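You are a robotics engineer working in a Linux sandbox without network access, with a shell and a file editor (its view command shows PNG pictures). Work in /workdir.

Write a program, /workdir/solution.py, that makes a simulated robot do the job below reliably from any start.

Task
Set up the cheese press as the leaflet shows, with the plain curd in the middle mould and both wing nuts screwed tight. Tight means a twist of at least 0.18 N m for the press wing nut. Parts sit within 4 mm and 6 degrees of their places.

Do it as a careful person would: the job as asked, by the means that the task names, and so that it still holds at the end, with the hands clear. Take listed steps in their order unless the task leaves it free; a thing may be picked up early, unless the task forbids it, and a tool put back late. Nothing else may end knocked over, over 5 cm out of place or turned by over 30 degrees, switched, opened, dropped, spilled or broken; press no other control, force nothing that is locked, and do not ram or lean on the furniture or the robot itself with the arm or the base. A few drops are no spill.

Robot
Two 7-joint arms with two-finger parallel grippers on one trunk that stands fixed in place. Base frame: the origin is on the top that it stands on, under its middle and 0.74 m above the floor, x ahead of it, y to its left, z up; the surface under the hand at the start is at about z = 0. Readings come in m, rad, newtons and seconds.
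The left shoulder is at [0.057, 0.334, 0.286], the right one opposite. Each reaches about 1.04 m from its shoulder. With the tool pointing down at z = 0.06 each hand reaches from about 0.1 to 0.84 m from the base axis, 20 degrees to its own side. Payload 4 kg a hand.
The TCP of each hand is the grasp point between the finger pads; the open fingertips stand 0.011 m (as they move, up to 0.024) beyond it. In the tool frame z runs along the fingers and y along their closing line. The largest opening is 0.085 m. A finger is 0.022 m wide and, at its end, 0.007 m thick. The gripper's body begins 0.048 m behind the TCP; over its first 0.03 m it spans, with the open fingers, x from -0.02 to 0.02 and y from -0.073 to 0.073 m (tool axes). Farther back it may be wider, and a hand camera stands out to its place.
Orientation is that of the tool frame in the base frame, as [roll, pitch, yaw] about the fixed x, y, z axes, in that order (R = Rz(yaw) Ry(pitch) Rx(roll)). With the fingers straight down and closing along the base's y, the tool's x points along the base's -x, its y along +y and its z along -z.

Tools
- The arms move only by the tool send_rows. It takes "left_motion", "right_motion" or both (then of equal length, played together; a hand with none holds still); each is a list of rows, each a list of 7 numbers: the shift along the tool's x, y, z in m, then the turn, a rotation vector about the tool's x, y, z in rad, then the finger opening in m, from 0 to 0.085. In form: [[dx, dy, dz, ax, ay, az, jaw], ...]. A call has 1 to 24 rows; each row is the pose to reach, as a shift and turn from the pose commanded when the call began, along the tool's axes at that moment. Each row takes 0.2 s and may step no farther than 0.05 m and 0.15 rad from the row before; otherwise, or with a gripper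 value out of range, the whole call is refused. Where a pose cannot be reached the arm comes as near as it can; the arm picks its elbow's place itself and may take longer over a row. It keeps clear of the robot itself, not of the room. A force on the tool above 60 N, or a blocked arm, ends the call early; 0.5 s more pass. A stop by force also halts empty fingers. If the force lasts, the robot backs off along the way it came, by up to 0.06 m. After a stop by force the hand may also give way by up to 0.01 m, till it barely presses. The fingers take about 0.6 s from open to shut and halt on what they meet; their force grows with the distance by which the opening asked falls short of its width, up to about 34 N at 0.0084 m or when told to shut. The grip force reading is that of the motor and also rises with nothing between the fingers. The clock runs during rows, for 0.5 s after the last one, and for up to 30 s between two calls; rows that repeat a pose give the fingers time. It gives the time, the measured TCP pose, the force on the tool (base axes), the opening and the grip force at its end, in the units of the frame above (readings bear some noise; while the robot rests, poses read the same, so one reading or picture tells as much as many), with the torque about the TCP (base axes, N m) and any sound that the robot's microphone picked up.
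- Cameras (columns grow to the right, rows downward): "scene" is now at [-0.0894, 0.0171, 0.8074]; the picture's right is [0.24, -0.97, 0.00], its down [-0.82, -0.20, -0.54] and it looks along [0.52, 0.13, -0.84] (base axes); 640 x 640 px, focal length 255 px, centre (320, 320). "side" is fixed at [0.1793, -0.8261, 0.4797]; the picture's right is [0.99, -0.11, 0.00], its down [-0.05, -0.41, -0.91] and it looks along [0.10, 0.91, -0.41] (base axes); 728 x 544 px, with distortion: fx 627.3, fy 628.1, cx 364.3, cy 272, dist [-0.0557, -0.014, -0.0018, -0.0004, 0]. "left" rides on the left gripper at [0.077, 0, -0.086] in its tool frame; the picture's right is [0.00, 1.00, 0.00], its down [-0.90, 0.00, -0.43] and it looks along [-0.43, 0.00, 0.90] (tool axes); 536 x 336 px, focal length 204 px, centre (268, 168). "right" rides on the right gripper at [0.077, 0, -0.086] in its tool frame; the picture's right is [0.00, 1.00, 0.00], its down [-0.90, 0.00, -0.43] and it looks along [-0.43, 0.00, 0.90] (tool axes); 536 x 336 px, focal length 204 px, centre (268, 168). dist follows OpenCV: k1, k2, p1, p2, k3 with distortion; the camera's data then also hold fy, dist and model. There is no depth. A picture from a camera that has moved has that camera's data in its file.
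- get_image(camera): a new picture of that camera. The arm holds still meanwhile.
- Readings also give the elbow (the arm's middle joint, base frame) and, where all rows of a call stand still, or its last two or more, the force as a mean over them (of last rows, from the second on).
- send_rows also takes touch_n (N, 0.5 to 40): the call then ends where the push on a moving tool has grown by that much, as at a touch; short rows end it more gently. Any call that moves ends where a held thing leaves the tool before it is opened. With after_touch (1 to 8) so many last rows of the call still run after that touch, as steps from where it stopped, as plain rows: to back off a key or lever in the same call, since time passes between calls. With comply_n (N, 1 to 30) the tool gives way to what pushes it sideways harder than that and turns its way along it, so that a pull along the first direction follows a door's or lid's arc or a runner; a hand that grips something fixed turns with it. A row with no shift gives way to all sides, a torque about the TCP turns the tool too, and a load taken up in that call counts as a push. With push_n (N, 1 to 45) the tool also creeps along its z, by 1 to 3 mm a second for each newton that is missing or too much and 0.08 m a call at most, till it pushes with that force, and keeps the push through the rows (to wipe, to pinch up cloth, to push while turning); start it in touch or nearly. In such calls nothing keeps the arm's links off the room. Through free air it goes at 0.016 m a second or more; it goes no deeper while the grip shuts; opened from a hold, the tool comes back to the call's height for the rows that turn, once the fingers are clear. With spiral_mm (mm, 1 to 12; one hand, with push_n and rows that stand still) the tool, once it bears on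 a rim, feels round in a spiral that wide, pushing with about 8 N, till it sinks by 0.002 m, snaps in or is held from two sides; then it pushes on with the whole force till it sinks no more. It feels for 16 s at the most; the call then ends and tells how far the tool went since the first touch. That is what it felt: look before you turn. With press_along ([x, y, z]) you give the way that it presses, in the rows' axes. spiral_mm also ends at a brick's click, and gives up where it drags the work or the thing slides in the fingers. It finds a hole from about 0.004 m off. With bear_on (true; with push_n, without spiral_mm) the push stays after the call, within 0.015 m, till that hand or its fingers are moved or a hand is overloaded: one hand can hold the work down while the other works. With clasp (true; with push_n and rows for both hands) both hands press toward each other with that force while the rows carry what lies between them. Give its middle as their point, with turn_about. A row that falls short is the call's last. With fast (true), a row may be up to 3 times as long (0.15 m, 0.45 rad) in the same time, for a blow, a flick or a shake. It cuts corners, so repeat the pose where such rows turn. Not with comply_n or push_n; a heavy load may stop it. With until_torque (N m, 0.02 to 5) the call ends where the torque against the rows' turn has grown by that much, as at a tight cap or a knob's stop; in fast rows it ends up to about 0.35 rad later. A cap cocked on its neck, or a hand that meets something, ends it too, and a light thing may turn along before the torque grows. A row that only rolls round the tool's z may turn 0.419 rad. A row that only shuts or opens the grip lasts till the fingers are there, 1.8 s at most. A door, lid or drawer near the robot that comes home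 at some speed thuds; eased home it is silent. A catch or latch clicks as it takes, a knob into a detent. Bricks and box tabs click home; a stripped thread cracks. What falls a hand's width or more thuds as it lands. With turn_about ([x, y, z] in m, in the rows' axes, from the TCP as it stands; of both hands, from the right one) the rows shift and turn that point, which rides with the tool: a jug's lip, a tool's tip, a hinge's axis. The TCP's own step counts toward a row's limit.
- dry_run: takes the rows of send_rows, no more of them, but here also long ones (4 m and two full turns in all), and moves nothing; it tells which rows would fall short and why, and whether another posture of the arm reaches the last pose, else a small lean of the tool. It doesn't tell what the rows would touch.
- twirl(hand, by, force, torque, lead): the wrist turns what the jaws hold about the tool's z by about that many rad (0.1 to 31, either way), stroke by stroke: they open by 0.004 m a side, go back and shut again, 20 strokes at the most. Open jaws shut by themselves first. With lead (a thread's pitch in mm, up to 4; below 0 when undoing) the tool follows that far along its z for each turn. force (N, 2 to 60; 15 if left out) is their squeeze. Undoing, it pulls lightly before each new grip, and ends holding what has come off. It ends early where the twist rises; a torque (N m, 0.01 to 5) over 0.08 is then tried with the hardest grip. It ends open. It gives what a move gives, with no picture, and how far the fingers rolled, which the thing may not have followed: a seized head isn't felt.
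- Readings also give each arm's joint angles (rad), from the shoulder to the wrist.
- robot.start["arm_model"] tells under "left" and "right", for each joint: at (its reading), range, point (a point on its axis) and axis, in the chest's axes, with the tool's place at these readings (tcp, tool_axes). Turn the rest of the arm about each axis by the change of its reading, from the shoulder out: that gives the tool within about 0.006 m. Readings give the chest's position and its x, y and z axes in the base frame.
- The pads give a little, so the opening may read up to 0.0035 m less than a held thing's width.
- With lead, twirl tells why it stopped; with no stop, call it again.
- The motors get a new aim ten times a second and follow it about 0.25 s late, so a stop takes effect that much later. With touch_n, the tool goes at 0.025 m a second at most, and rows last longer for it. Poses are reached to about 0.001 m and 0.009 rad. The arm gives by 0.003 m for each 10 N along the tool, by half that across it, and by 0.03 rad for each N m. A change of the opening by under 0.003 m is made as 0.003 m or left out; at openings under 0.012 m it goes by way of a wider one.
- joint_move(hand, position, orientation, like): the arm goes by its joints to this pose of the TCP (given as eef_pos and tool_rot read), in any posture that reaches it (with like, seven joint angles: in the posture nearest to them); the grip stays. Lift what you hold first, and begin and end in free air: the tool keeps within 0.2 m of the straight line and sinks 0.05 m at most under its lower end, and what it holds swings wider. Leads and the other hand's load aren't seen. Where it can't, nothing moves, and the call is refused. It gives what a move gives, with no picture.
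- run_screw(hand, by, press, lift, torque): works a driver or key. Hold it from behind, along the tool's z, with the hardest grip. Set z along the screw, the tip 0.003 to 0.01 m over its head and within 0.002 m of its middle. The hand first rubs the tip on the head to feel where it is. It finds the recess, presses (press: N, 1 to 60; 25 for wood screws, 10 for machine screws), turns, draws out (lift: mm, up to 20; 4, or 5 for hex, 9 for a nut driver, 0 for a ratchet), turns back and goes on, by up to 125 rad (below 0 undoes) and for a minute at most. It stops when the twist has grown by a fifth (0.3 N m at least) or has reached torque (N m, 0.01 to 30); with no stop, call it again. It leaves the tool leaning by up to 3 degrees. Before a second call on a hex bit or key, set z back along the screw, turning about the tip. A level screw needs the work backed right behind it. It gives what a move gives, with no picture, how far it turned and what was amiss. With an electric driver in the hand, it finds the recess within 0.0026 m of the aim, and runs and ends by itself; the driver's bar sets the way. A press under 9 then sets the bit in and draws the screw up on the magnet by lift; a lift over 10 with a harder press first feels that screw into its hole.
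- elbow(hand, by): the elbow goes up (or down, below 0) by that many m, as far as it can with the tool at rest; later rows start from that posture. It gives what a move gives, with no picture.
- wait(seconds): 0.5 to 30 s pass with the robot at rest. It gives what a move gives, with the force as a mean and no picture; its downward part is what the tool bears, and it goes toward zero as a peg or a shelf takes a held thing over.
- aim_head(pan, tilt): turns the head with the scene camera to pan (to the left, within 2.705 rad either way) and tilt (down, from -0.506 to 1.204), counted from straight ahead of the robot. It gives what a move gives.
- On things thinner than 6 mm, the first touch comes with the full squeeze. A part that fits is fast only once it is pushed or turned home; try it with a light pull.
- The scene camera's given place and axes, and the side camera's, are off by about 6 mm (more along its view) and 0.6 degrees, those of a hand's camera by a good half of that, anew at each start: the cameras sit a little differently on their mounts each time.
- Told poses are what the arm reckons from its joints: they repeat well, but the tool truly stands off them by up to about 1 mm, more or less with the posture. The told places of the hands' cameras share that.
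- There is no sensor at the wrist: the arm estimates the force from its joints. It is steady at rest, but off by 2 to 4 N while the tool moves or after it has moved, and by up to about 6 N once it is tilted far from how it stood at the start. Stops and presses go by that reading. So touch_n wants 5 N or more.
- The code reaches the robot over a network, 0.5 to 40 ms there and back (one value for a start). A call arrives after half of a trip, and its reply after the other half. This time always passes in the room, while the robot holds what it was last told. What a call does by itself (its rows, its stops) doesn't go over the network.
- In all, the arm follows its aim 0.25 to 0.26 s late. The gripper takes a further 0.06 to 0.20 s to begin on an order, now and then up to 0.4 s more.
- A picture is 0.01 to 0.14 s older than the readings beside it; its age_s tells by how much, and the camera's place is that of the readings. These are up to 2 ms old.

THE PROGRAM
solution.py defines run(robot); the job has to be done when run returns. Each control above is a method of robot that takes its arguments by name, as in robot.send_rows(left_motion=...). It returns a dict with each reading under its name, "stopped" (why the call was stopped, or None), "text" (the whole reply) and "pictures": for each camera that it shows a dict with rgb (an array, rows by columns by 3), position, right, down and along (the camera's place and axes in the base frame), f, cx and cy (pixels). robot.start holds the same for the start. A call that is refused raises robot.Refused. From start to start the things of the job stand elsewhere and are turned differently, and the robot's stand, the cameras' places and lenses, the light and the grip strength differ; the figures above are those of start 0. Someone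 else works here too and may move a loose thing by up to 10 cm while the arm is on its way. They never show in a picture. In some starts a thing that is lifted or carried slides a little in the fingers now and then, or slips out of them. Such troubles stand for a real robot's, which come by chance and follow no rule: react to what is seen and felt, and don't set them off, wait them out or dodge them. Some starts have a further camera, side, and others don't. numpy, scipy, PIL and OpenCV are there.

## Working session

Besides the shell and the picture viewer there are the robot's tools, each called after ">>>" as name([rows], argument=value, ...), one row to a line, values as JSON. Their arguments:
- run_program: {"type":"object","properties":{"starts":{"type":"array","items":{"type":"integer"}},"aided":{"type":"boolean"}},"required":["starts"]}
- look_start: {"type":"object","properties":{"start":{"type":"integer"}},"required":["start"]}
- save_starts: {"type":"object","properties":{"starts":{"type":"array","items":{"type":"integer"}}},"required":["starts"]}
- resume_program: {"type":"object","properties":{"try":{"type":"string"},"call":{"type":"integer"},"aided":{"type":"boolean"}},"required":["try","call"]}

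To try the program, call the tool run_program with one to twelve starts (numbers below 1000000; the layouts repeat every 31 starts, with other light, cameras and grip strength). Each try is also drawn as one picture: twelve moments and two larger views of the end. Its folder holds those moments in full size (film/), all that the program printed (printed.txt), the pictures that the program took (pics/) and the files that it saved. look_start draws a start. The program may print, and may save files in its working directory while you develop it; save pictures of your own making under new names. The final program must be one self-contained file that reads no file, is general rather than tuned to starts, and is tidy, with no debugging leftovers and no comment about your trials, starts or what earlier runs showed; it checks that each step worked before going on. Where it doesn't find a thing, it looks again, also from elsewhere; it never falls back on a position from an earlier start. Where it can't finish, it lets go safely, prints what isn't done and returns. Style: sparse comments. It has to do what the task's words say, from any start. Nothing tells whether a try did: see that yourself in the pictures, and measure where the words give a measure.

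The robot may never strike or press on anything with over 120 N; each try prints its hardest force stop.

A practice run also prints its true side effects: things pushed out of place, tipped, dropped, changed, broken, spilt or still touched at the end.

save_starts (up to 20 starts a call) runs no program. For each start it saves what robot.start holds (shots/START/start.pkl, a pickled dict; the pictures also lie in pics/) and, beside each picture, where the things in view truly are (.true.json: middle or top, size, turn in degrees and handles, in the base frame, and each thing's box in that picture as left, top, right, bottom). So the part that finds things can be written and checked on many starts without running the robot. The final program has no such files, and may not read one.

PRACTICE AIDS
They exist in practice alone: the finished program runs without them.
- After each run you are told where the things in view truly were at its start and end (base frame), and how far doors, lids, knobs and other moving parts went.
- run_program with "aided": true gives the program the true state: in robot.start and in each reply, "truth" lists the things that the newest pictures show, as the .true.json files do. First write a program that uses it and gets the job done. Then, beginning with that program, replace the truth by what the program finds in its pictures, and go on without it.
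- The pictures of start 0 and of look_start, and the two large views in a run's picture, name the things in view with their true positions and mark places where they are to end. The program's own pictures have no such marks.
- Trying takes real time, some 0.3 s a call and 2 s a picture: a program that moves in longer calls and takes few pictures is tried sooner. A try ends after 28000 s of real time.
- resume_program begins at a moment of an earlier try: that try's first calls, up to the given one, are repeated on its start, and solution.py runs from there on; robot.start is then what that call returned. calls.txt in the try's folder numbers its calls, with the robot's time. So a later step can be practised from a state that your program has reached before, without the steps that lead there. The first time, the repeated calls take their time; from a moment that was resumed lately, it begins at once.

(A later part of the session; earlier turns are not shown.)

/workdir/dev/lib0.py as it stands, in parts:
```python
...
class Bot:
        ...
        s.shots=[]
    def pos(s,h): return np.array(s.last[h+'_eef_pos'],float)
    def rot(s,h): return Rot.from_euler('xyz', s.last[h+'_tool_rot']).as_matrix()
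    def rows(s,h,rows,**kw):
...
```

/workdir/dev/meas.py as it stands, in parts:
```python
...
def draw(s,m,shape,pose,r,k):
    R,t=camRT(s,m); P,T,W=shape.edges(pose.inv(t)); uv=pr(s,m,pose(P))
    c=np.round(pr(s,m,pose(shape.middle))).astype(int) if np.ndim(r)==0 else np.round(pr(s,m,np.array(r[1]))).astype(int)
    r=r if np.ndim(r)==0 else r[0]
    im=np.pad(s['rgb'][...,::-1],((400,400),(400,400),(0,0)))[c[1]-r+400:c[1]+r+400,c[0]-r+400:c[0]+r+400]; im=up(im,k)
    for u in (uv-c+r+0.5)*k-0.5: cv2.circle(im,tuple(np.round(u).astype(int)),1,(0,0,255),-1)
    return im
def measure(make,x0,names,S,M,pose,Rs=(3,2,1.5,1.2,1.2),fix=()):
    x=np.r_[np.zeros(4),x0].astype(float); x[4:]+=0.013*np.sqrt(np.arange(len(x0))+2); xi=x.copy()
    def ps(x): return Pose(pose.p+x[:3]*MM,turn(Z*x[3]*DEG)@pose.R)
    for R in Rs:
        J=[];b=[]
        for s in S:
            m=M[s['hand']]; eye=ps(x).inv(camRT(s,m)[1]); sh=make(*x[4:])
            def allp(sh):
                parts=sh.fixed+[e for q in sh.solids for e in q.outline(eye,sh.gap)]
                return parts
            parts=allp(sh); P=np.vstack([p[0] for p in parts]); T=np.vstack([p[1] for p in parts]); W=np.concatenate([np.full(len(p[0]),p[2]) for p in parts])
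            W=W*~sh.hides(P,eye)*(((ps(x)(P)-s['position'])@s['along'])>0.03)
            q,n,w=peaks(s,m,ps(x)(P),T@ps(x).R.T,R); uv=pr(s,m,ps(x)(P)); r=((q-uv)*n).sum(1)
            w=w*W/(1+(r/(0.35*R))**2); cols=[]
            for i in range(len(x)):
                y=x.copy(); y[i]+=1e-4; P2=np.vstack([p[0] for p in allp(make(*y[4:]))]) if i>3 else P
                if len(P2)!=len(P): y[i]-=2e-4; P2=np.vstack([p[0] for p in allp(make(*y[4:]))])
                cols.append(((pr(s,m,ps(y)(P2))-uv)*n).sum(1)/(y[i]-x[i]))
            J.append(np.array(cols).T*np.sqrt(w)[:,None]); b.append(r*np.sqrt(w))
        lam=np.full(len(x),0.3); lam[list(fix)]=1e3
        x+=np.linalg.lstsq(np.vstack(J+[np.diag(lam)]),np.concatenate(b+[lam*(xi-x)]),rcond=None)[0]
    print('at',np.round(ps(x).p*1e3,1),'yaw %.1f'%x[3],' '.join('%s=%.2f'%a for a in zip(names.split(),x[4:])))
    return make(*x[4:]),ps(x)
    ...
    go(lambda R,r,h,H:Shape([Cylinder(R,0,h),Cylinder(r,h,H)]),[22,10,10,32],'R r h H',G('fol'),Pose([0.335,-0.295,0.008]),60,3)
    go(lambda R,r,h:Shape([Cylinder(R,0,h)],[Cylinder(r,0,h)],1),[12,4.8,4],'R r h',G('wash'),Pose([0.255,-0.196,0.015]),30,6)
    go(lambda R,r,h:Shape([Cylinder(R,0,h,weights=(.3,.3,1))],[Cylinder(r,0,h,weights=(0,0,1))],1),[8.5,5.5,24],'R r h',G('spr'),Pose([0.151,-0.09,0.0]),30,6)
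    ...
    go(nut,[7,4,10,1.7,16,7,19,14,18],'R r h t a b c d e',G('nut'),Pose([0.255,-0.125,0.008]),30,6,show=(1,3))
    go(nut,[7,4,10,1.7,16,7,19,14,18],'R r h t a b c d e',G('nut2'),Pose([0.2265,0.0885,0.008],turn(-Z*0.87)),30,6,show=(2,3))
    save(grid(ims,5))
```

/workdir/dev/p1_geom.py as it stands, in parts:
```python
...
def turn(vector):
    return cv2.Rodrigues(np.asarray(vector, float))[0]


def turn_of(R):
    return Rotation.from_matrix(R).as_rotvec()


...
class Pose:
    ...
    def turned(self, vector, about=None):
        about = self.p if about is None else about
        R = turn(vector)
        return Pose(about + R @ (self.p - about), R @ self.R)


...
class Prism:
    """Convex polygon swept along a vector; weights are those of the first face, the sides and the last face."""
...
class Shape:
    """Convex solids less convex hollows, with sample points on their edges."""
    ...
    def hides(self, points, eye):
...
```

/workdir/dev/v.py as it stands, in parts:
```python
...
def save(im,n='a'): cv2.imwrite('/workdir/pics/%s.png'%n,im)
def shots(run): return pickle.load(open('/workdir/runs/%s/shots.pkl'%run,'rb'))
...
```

View /workdir/pics/a.png

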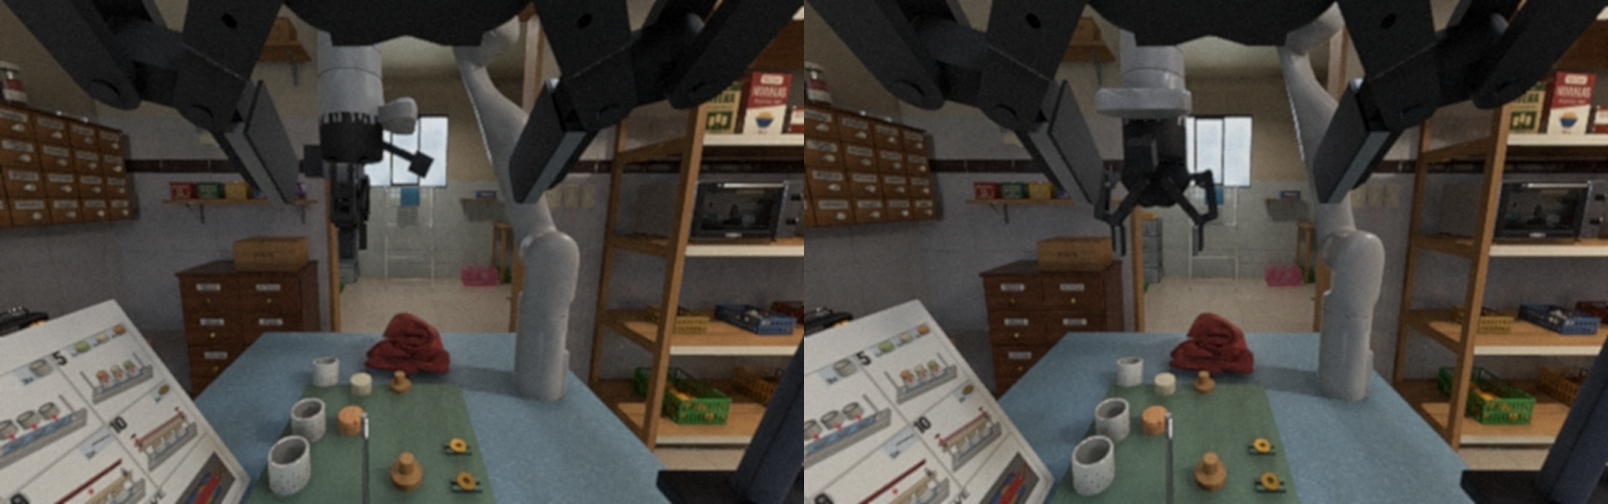

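```bash
cd /workdir; sed -i 's/np.ndim(r)==0/isinstance(r,int)/g; s/Pose(\[0.2265,0.0885,0.008\]/Pose([0.2228,0.085,0.008]/; s/Pose(\[0.255,-0.196,0.015\]),30,6)/Pose([0.255,-0.196,0.015]),30,6,fix=[6])/' dev/meas.py; rm pics/a.png; python3 dev/meas.py 2>&1 | tail -12
```

```text
at [ 494.7 -295.5    8.5] yaw 0.0 R=26.03 r=22.80 h=42.08
at [ 335.  -294.9    8.5] yaw 0.0 R=21.85 r=9.85 h=10.50 H=30.43
at [ 255.5 -195.7   14.3] yaw 0.0 R=12.00 r=4.41 h=4.03
at [151.4 -89.7   0.3] yaw 0.0 R=8.34 r=5.08 h=22.69
at [311.6 269.1  18.5] yaw -0.1 L=290.02 W=29.97 h=13.17 d=128.28 r=5.09
at [251.4 268.7  20.4] yaw -0.1 L=290.02 W=23.91 h=6.13 d=128.56 r=5.06
at [404.7 290.    8.1] yaw -0.1 L=199.95 W=51.80 h=11.28 d=66.16 r=21.39 H=15.68
at [494.6 274.3   8.2] yaw -0.0 L=209.44 W=61.25 h=10.78 t=2.38 l=143.03 w=14.89 g=7.54 d=128.20 r=5.04
at [3.8e+02 3.0e-01 7.7e+00] yaw -0.1 L=299.77 W=98.76 h=22.60 d=127.93 r=3.80 H=160.53
at [ 255.2 -124.3    7.4] yaw 0.3 R=6.85 r=3.83 h=10.36 t=1.87 a=15.25 b=6.51 c=18.61 d=15.09 e=17.97
at [223.1  84.6   7.2] yaw -0.9 R=7.22 r=4.15 h=10.68 t=1.74 a=17.22 b=6.15 c=18.60 d=14.55 e=17.73
```

View /workdir/pics/a.png

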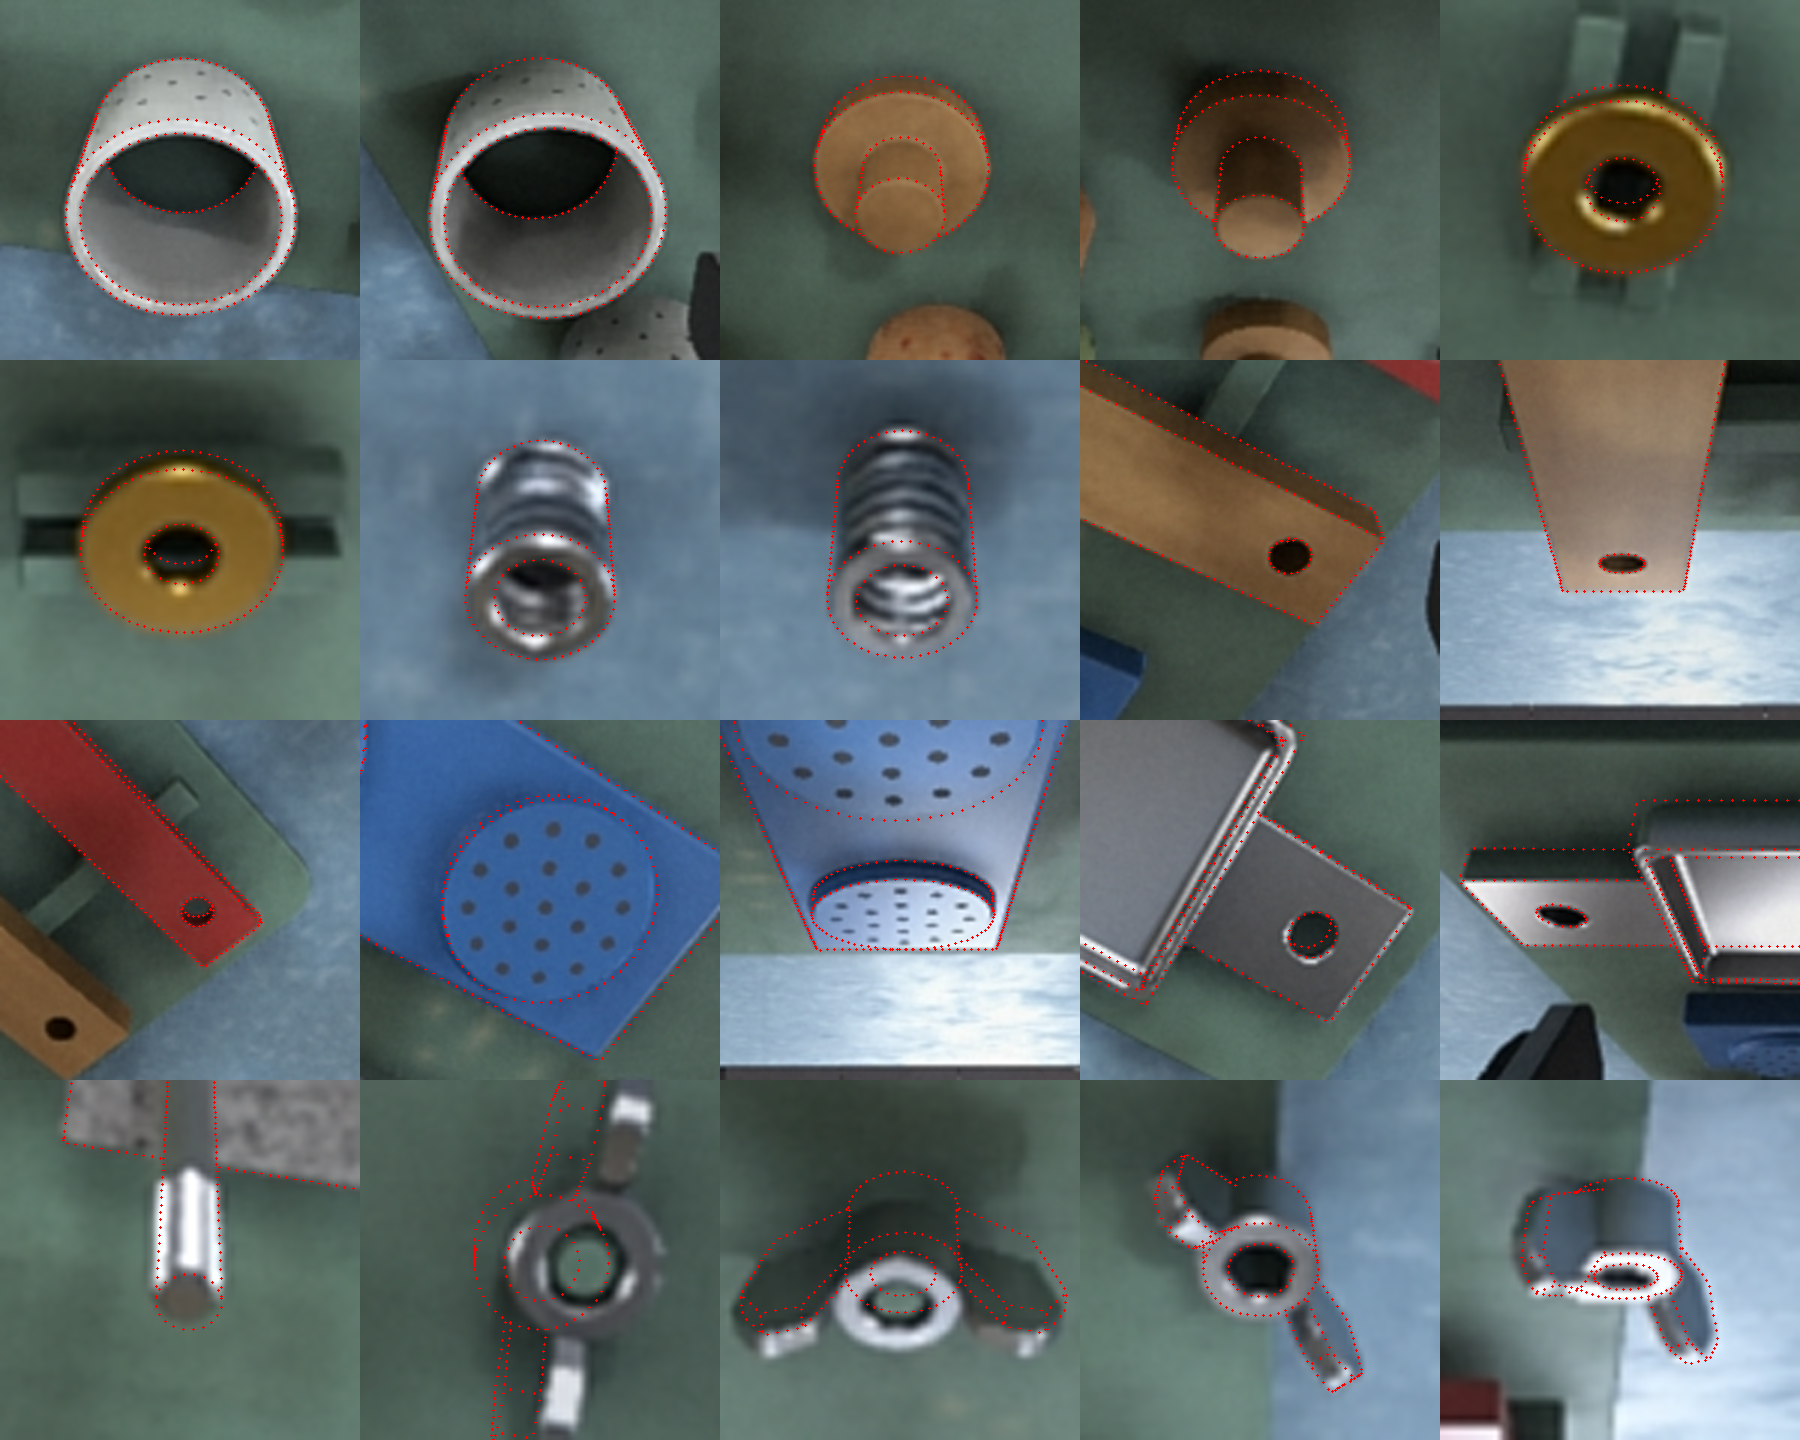

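```bash
cd /workdir; cat > dev/p2_vision.py <<'E'


# ---------------------------------------------------------------- pictures

OPPONENT = np.array([[0.33, 0.34, 0.33], [1.3, -1.3, 0], [0, -1.3, 1.3]], np.float32)
BINS = 8


class View:
    """One picture of a hand's camera, with the pose of its tool."""

    def __init__(self, picture, tool, jaw, mount, white=(0, 0, 0)):
        self.rgb, self.tool, self.jaw = np.ascontiguousarray(picture['rgb'], np.uint8), tool, jaw
        self.f, self.centre = picture['f'], np.array([picture['cx'], picture['cy']])
        self.white, self.responses = np.array(white, np.float32), {}
        self.image = cv2.GaussianBlur(self.rgb.astype(np.float32) @ OPPONENT.T, (0, 0), 0.6)
        self.set_mount(mount)

    def set_mount(self, mount):
        self.pose = self.tool * mount
        self.free = np.zeros(self.rgb.shape[:2], np.uint8)
        self.free[3:-3, 3:-3] = 1
        for points in gripper_outline(self.jaw):
            hull = cv2.convexHull(self.pixels(mount.inv(points)).round().astype(np.int32))
            cv2.fillConvexPoly(self.free, hull, 0)

    def pixels(self, local):
        return (local[..., :2] / np.maximum(local[..., 2:], 5 * MM) * self.f + self.centre).clip(-4000, 4000)

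    def project(self, points):
        return self.pixels(self.pose.inv(points))

    def cells(self, uv):
        height, width = self.free.shape
        return np.rint(uv[..., 1]).astype(int).clip(0, height - 1), np.rint(uv[..., 0]).astype(int).clip(0, width - 1)

    def sees(self, points):
        return self.free[self.cells(self.project(points))] > 0

    def tint(self):
        """Log ratios red/green and blue/green and the log brightness, relative to the board's."""
        logs = np.log(cv2.GaussianBlur(self.rgb.astype(np.float32), (0, 0), 0.7) + 2)
        return np.stack([logs[..., 0] - logs[..., 1], logs[..., 2] - logs[..., 1], logs.mean(2)], 2) - self.white

    def response(self, spread):
        """How strong an edge each pixel has for each direction of the normal."""
        if spread not in self.responses:
            gx, gy = (cv2.Sobel(self.image, cv2.CV_32F, *d, scale=0.125) for d in ((1, 0), (0, 1)))
            a, b = (cv2.GaussianBlur(m.sum(2), (0, 0), 0.6) for m in (gx * gx - gy * gy, 2 * gx * gy))
            size = np.hypot(a, b) + 1e-6
            strength, maps = size / (size + 12), []
            for angle in np.arange(BINS) * 2 * np.pi / BINS:
                m = strength * ((a * np.float32(np.cos(angle)) + b * np.float32(np.sin(angle))) / size).clip(0) ** 2
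                if spread:
                    m = cv2.GaussianBlur(cv2.dilate(m, np.ones((2 * spread + 1,) * 2)), (0, 0), 0.7 * spread)
                maps.append((255 * m).astype(np.uint8))
            self.responses[spread] = np.stack(maps)
        return self.responses[spread]

    def edges(self, shape, pose, screens=(), masked=True):
        """Points (shape frame), pixels, normals and weights of the edges in sight; pose is in the camera's frame."""
        points, tangents, weights = shape.edges(pose.inv.p)
        local = pose(points)
        uv = self.pixels(local)
        seen = (self.free[self.cells(uv)] > 0) if masked else np.all((uv > 3) & (uv < 2 * self.centre - 4), 1)
        for other, where in screens:
            seen &= ~other.hides((where.inv * self.pose)(local), where.inv(self.pose.p))
        along = self.pixels(pose(points + tangents * shape.gap)) - uv
        length = np.linalg.norm(along, axis=1) + 1e-9
        normals = np.stack([-along[:, 1], along[:, 0]], 1) / length[:, None]
        return points[seen], uv[seen], normals[seen], (weights * length.clip(0, 3) / 3)[seen]

    def nearest_edge(self, uv, normals, reach):
        """Offset along each normal to the most telling edge within reach, and how far it can be trusted."""
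        steps = np.arange(-reach - 1, reach + 1.01, 0.25)
        grid = (uv[:, None] + steps[:, None] * normals[:, None]).astype(np.float32)
        profile = cv2.remap(self.image, grid[..., 0], grid[..., 1], cv2.INTER_CUBIC, borderMode=cv2.BORDER_REPLICATE)
        slope, steps = np.linalg.norm(profile[:, 4:] - profile[:, :-4], axis=2), steps[3:-3]
        a, b, c = slope[:, :-2], slope[:, 1:-1], slope[:, 2:]
        merit = ((b >= a) & (b > c)) * b ** 0.7 * np.exp(-(steps / reach) ** 2)
        best = np.arange(len(uv)), merit.argmax(1)
        a, b, c = a[best], b[best], c[best]
        offset = steps[best[1]] + 0.125 * (a - c) / np.minimum(a - 2 * b + c, -1e-6)
        found = merit[best] > 0
        return np.where(found, offset, 0), found * b * b / (b * b + 40)


def solve(sights, sigma, reaches):
    """Finds the parameters x ~ N(0, sigma) for which the edges of sights(x) lie on those in the pictures."""
    sigma = np.array(sigma, float)
    x = np.zeros(len(sigma))
    for reach in reaches:
        nudged = [sights(x + 1e-5 * e) for e in np.eye(len(x))]
        rows = [np.zeros((0, len(x) + 2))]
        for k, (view, shape, pose, screens, masked) in enumerate(sights(x)):
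            points, uv, normals, weights = view.edges(shape, pose, screens, masked)
            if len(points):
                offset, trust = view.nearest_edge(uv, normals, reach)
                slopes = [np.sum((view.pixels(s[k][2](points)) - uv) * normals, 1) / 1e-5 for s in nudged]
                rows.append(np.column_stack(slopes + [offset, weights * trust]))
        rows = np.vstack(rows)
        J, offset, step = rows[:, :-2], rows[:, -2], np.zeros(len(x))
        for scale in (0.6, 0.4, 0.3):
            w = 3 * rows[:, -1] / (1 + ((offset - J @ step) / (scale * reach)) ** 2)
            step = np.linalg.solve(J.T @ (J * w[:, None]) + np.diag(sigma ** -2), J.T @ (w * offset) - x / sigma ** 2)
        x += step
    return x


def nudge(pose, x, about, axes=np.eye(3)):
    return pose.turned(axes @ x[3:6], pose(about)) + axes @ x[:3]


def fit(shape, pose, views, shift, twist, reaches=(3, 2, 1.5, 1.25), screens=(), axes=np.eye(3), about=None):
    """Refines a pose; shift (mm) and twist (degrees) say how far it may be off along and about the axes."""
    about = shape.middle if about is None else about

    def sights(x):
        moved = nudge(pose, x, about, axes)
        return [(v, shape, v.pose.inv * moved, screens, True) for v in views]
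    sigma = np.r_[np.broadcast_to(shift, 3) * MM, np.broadcast_to(twist, 3) * DEG]
    return nudge(pose, solve(sights, sigma, reaches), about, axes)


def scores(shape, pose, views, shifts, spread, screens=(), masked=True, most=90):
    """The share of the shape's edges that the pictures bear out, for each shift of the pose."""
    total, weight = np.zeros(len(shifts)), 0.0
    for view in views:
        local = view.pose.inv * pose
        points, _, normals, weights = view.edges(shape, local, screens, masked)
        every = len(points) // most + 1
        bins = np.rint(np.arctan2(normals[::every, 1], normals[::every, 0]) * BINS / np.pi).astype(int) % BINS
        cells = view.cells(view.pixels(local(points[::every]) + (shifts @ view.pose.R)[:, None]))
        total += view.response(spread)[(bins,) + cells] @ weights[::every] * every / 255
        weight += weights[::every].sum() * every
    return total / (weight + 3)


def support(shape, pose, views, screens=()):
    return scores(shape, pose, views, np.zeros((1, 3)), 0, screens, most=400)[0]


def lattice(reach, step, axes=(X, Y)):
    ticks = np.arange(-reach, reach + 1e-9, step) * MM
    return np.array(list(itertools.product(ticks, repeat=len(axes)))) @ np.array(axes)


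def search(shape, poses, views, shifts, spread=1, screens=(), masked=True):
    """Each pose at its best shift, with its score, the best first."""
    found = []
    for pose in poses:
        s = scores(shape, pose, views, shifts, spread, screens, masked)
        found.append((s.max(), pose + shifts[s.argmax()]))
    return sorted(found, key=lambda f: -f[0])
E
cat > dev/p15_grip.py <<'E'


# ---------------------------------------------------------------- the gripper (tool frame)

def tip(jaw):
    """How far the fingertips stand beyond the TCP."""
    return np.sqrt(0.055 ** 2 - (jaw / 2 - 0.0062) ** 2) - 0.0305


def gripper_outline(jaw):
    y, z = jaw / 2 / MM, tip(jaw) / MM
    bodies = [box(-40, 40, -60, 60, -80, -68), box(-19, 19, -22, 22, -70, -50)]
    for s in (1, -1):
        bodies += [box(-11.7, 11.7, s * (y - 0.7), s * (y + 8.5), z - 38, z + 0.7),
                   box(-8.5, 8.5, s * y, s * (y + 17), z - 38, z - 4),
                   Prism([(-20, s * (y + 1), z - 40), (-20, s * (y + 42), z - 40), (-20, s * 90, -70), (-20, s * 6, -70)], (40, 0, 0))]
    return [b.corners for b in bodies]
E
cat > dev/lib.py <<'E'
import sys,glob,os,pickle,time; sys.path.insert(0,'/workdir')
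for f in sorted(glob.glob('/workdir/dev/p[0-9]*.py'),key=lambda f:float('0.'+os.path.basename(f)[1:].split('_')[0])):
    exec(compile(open(f).read(),f,'exec'),globals())
from dev.v import up,grid,save,shots
np.set_printoptions(precision=2,suppress=True,linewidth=200)
def told(s):
    R=np.stack([s['right'],s['down'],s['along']],1); U,_,V=np.linalg.svd(R); return Pose(s['position'],U@V)
def toolof(s):
    h=s['hand']; return Pose(s['state'][h+'_eef_pos'],Rotation.from_euler('xyz',s['state'][h+'_tool_rot']).as_matrix())
def overlay(v,items,centre=None,r=50,k=3,label='',mask=False):
    im=v.rgb[...,::-1].copy()
    if mask: im[v.free==0]=im[v.free==0]//2+np.array([60,0,60],np.uint8)
    if centre is None: o=np.zeros(2)
    else:
        c=np.clip(np.round(v.project(np.array(centre))).astype(int),-100,600); o=c-r
        im=np.pad(im,((400,400),(400,400),(0,0)))[o[1]+400:o[1]+400+2*r,o[0]+400:o[0]+400+2*r]
    im=up(im,k)
    for sh,p in items:
        _,uv,_,_=v.edges(sh,v.pose.inv*p,(),not mask)
        for u in (uv-o+0.5)*k-0.5: cv2.circle(im,tuple(np.round(u).astype(int)),1 if k>2 else 0,(0,0,255) if k>2 else (0,255,255),-1)
    im=np.ascontiguousarray(im[::-1,::-1])
    cv2.putText(im,label,(4,14),0,0.5,(0,255,255),1)
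    return im
E
cat > dev/fing.py <<'E'
from dev.lib import *
A=shots('005_start43')+shots('005_start24')
C=[toolof(s).inv*told(s) for s in A]
p=np.mean([c.p for c in C],0); r=np.mean([turn_of(c.R) for c in C],0); print(p*1e3,np.std([c.p for c in C],0)*1e3); 
np.set_printoptions(precision=5); print(turn(r))
CAM=Pose(p,turn(r))
M=pickle.load(open('runs/005_start43/mount.pkl','rb'))
ims=[]
for s in shots('005_start43'):
    if s['name'][:3]=='jaw' and s['hand']=='left':
        m=M[s['hand']]; mount=CAM*Pose(m[:3],turn(m[3:6])); jaw=s['state'][s['hand']+'_grip_width']
        v=View(s,told(s)*CAM.inv,jaw,mount)
        y,z=jaw/2/MM,tip(jaw)/MM
        sh=Shape([box(-11,11,g*y,g*(y+7),z-37.5,z) for g in(1,-1)],gap=1.5)
        ims.append(overlay(v,[(sh,v.tool)],k=3,mask=True)[:500,250:1360])
save(grid(ims,1))
E
python3 -m dev.fing
```

```text
[ 76.74   0.03 -86.05] [0.46 0.44 0.27]
[[ 0.00013 -0.90269 -0.43029]
 [ 1.       0.0001   0.00009]
 [-0.00004 -0.43029  0.90269]]
```

```bash
cd /workdir; ls; ls dev runs; wc -l dev/*.py; cat dev/p1_geom.py dev/p15_grip.py
```

```text
dev
pics
runs
shots
solution.py
start0
summ.py
dev:
ba.py
cal8.py
col.py
fing.py
ik.py
kin.py
lib.py
lib0.py
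meas.py
p15_grip.py
p1_geom.py
p2_vision.py
v.py

runs:
003_start3
004_start3
005_start112
005_start147
005_start24
005_start28
005_start31
005_start36
005_start43
005_start69
007_start17
007_start2
007_start25
   68 dev/ba.py
   11 dev/cal8.py
   28 dev/col.py
   16 dev/fing.py
   20 dev/ik.py
   18 dev/kin.py
   23 dev/lib.py
   46 dev/lib0.py
   75 dev/meas.py
   17 dev/p15_grip.py
  180 dev/p1_geom.py
  154 dev/p2_vision.py
   24 dev/v.py
  680 total
"""Assembles the cheese press: pan, plate, moulds, curds, followers, bars, springs, washers and wing nuts."""
import itertools

import cv2
import numpy as np
from scipy.optimize import least_squares
from scipy.spatial.transform import Rotation

MM = 1e-3
DEG = np.pi / 180
X, Y, Z = np.eye(3)


# ---------------------------------------------------------------- poses

def unit(v):
    return v / np.linalg.norm(v, axis=-1, keepdims=True)


def turn(vector):
    return cv2.Rodrigues(np.asarray(vector, float))[0]


def turn_of(R):
    return Rotation.from_matrix(R).as_rotvec()


def turn_onto(a, b):
    axis = np.cross(a, b)
    size = np.linalg.norm(axis)
    return turn(axis / size * np.arctan2(size, a @ b)) if size > 1e-9 else turn(X * np.pi * (a @ b < 0))


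def wrap(angle, period=2 * np.pi):
    return (angle + period / 2) % period - period / 2


class Pose:
    def __init__(self, p=(0, 0, 0), R=np.eye(3)):
        self.p, self.R = np.array(p, float), np.array(R, float)

    def __call__(self, points):
        return np.asarray(points) @ self.R.T + self.p

    def __mul__(self, other):
        return Pose(self(other.p), self.R @ other.R)

    def __add__(self, shift):
        return Pose(self.p + shift, self.R)

    @property
    def inv(self):
        return Pose(-self.p @ self.R, self.R.T)

    @property
    def yaw(self):
        return np.arctan2(self.R[1, 0], self.R[0, 0])

    @property
    def tilt(self):
        return np.arccos(np.clip(self.R[2, 2], -1, 1))

    def turned(self, vector, about=None):
        about = self.p if about is None else about
        R = turn(vector)
        return Pose(about + R @ (self.p - about), R @ self.R)


# ---------------------------------------------------------------- shapes (given in mm)

def segment(a, b, gap):
    n = max(2, int(np.linalg.norm(b - a) / gap))
    return a + (b - a) * ((np.arange(n) + 0.5) / n)[:, None], np.tile(unit(b - a), (n, 1))


class Cylinder:
    """Upright cylinder; weights are those of its lower rim, its sides and its upper rim."""

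    def __init__(self, r, z0, z1, x=0, y=0, weights=(1, 1, 1)):
        self.r, self.z0, self.z1, self.axis = r * MM, z0 * MM, z1 * MM, np.array([x, y, 0]) * MM
        self.weights = weights
        self.spokes = self.ring(24)
        self.normals = np.vstack([self.spokes, -Z, Z])
        self.offsets = np.r_[self.spokes @ self.axis + self.r * np.cos(np.pi / 24), -self.z0, self.z1]
        self.corners = np.vstack([self.axis + self.r * self.ring(12) + z * Z for z in (self.z0, self.z1)])

    @staticmethod
    def ring(n):
        a = np.arange(n) * 2 * np.pi / n
        return np.stack([np.cos(a), np.sin(a), 0 * a], 1)

    def edges(self, gap):
        ring = self.ring(max(20, int(2 * np.pi * self.r / gap)))
        return [(self.axis + self.r * ring + z * Z, np.cross(Z, ring), w)
                for z, w in ((self.z0, self.weights[0]), (self.z1, self.weights[2])) if w]

    def outline(self, eye, gap):
        d = (eye - self.axis)[:2]
        if not self.weights[1] or np.linalg.norm(d) < 1.5 * self.r:
            return []
        angles = np.arctan2(d[1], d[0]) + np.array([1, -1]) * np.arccos(self.r / np.linalg.norm(d))
        feet = [self.axis + self.r * np.array([np.cos(a), np.sin(a), 0]) for a in angles]
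        return [(*segment(f + self.z0 * Z, f + self.z1 * Z, gap), self.weights[1]) for f in feet]


class Prism:
    """Convex polygon swept along a vector; weights are those of the first face, the sides and the last face."""

    def __init__(self, polygon, sweep, weights=(1, 1, 1)):
        self.polygon, self.sweep, self.weights = np.array(polygon, float) * MM, np.array(sweep, float) * MM, weights
        self.corners = np.vstack([self.polygon, self.polygon + self.sweep])
        sides = unit(np.cross(np.roll(self.polygon, -1, 0) - self.polygon, self.sweep))
        sides *= np.sign(np.sum(sides * (self.polygon - self.polygon.mean(0)), 1))[:, None]
        self.normals = np.vstack([sides, unit(self.sweep), -unit(self.sweep)])
        self.offsets = (self.corners @ self.normals.T).max(0)

    def edges(self, gap):
        lines = []
        for a, b in zip(self.polygon, np.roll(self.polygon, -1, 0)):
            lines += zip((a, a, a + self.sweep), (b, a + self.sweep, b + self.sweep), self.weights)
        return [(*segment(a, b, gap), w) for a, b, w in lines if w]

    def outline(self, eye, gap):
        return []


def box(x0, x1, y0, y1, z0, z1, weights=(1, 1, 1)):
    return Prism([(x0, y0, z0), (x1, y0, z0), (x1, y1, z0), (x0, y1, z0)], (0, 0, z1 - z0), weights)


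def slab(length, width, z0, z1, weights=(1, 1, 1)):
    return box(-length / 2, length / 2, -width / 2, width / 2, z0, z1, weights)


def depth_in(body, points):
    return (body.offsets - points @ body.normals.T).min(-1)


def crossing(body, points, rays, grow):
    """Where rays from the points enter and leave a convex body."""
    room = body.offsets + grow - points @ body.normals.T
    rate = rays @ body.normals.T
    t = room / np.where(np.abs(rate) < 1e-9, 1e-9, rate)
    return np.where(rate <= -1e-9, t, 0).max(1).clip(0), np.where(rate > -1e-9, t, 1).min(1)


class Shape:
    """Convex solids less convex hollows, with sample points on their edges."""

    def __init__(self, solids, hollows=(), gap=2.0):
        self.solids, self.hollows, self.gap = solids, list(hollows), gap * MM
        self.corners = np.vstack([s.corners for s in solids])
        self.middle = (self.corners.min(0) + self.corners.max(0)) / 2
        self.size = np.ptp(self.corners, axis=0)
        self.fixed = [e for body in solids + self.hollows for e in body.edges(self.gap)]

    def hides(self, points, eye):
        rays, hidden = eye - points, np.zeros(len(points), bool)
        gaps = [crossing(h, points, rays, 0.25 * MM) for h in self.hollows]
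        for solid in self.solids:
            a, b = crossing(solid, points, rays, -0.15 * MM)
            hit = b > a
            for c, d in gaps:
                hit &= (a < c) | (b > d)
            hidden |= hit
        return hidden

    def edges(self, eye):
        """Points, tangents and weights of the edges that an eye in the shape's frame sees."""
        parts = self.fixed + [e for s in self.solids for e in s.outline(eye, self.gap)]
        points, tangents = (np.vstack([part[i] for part in parts]) for i in (0, 1))
        weights = np.concatenate([np.full(len(p), w, float) for p, _, w in parts])
        seen = ~self.hides(points, eye)
        return points[seen], tangents[seen], weights[seen]

    def holds(self, points, margin=0.0):
        inside = np.any([depth_in(s, points) > -margin for s in self.solids], 0)
        for hollow in self.hollows:
            inside &= depth_in(hollow, points) < margin
        return inside


# ---------------------------------------------------------------- the gripper (tool frame)

def tip(jaw):
    """How far the fingertips stand beyond the TCP."""
    return np.sqrt(0.055 ** 2 - (jaw / 2 - 0.0062) ** 2) - 0.0305


def gripper_outline(jaw):
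    y, z = jaw / 2 / MM, tip(jaw) / MM
    bodies = [box(-40, 40, -60, 60, -80, -68), box(-19, 19, -22, 22, -70, -50)]
    for s in (1, -1):
        bodies += [box(-11.7, 11.7, s * (y - 0.7), s * (y + 8.5), z - 38, z + 0.7),
                   box(-8.5, 8.5, s * y, s * (y + 17), z - 38, z - 4),
                   Prism([(-20, s * (y + 1), z - 40), (-20, s * (y + 42), z - 40), (-20, s * 90, -70), (-20, s * 6, -70)], (40, 0, 0))]
    return [b.corners for b in bodies]
```

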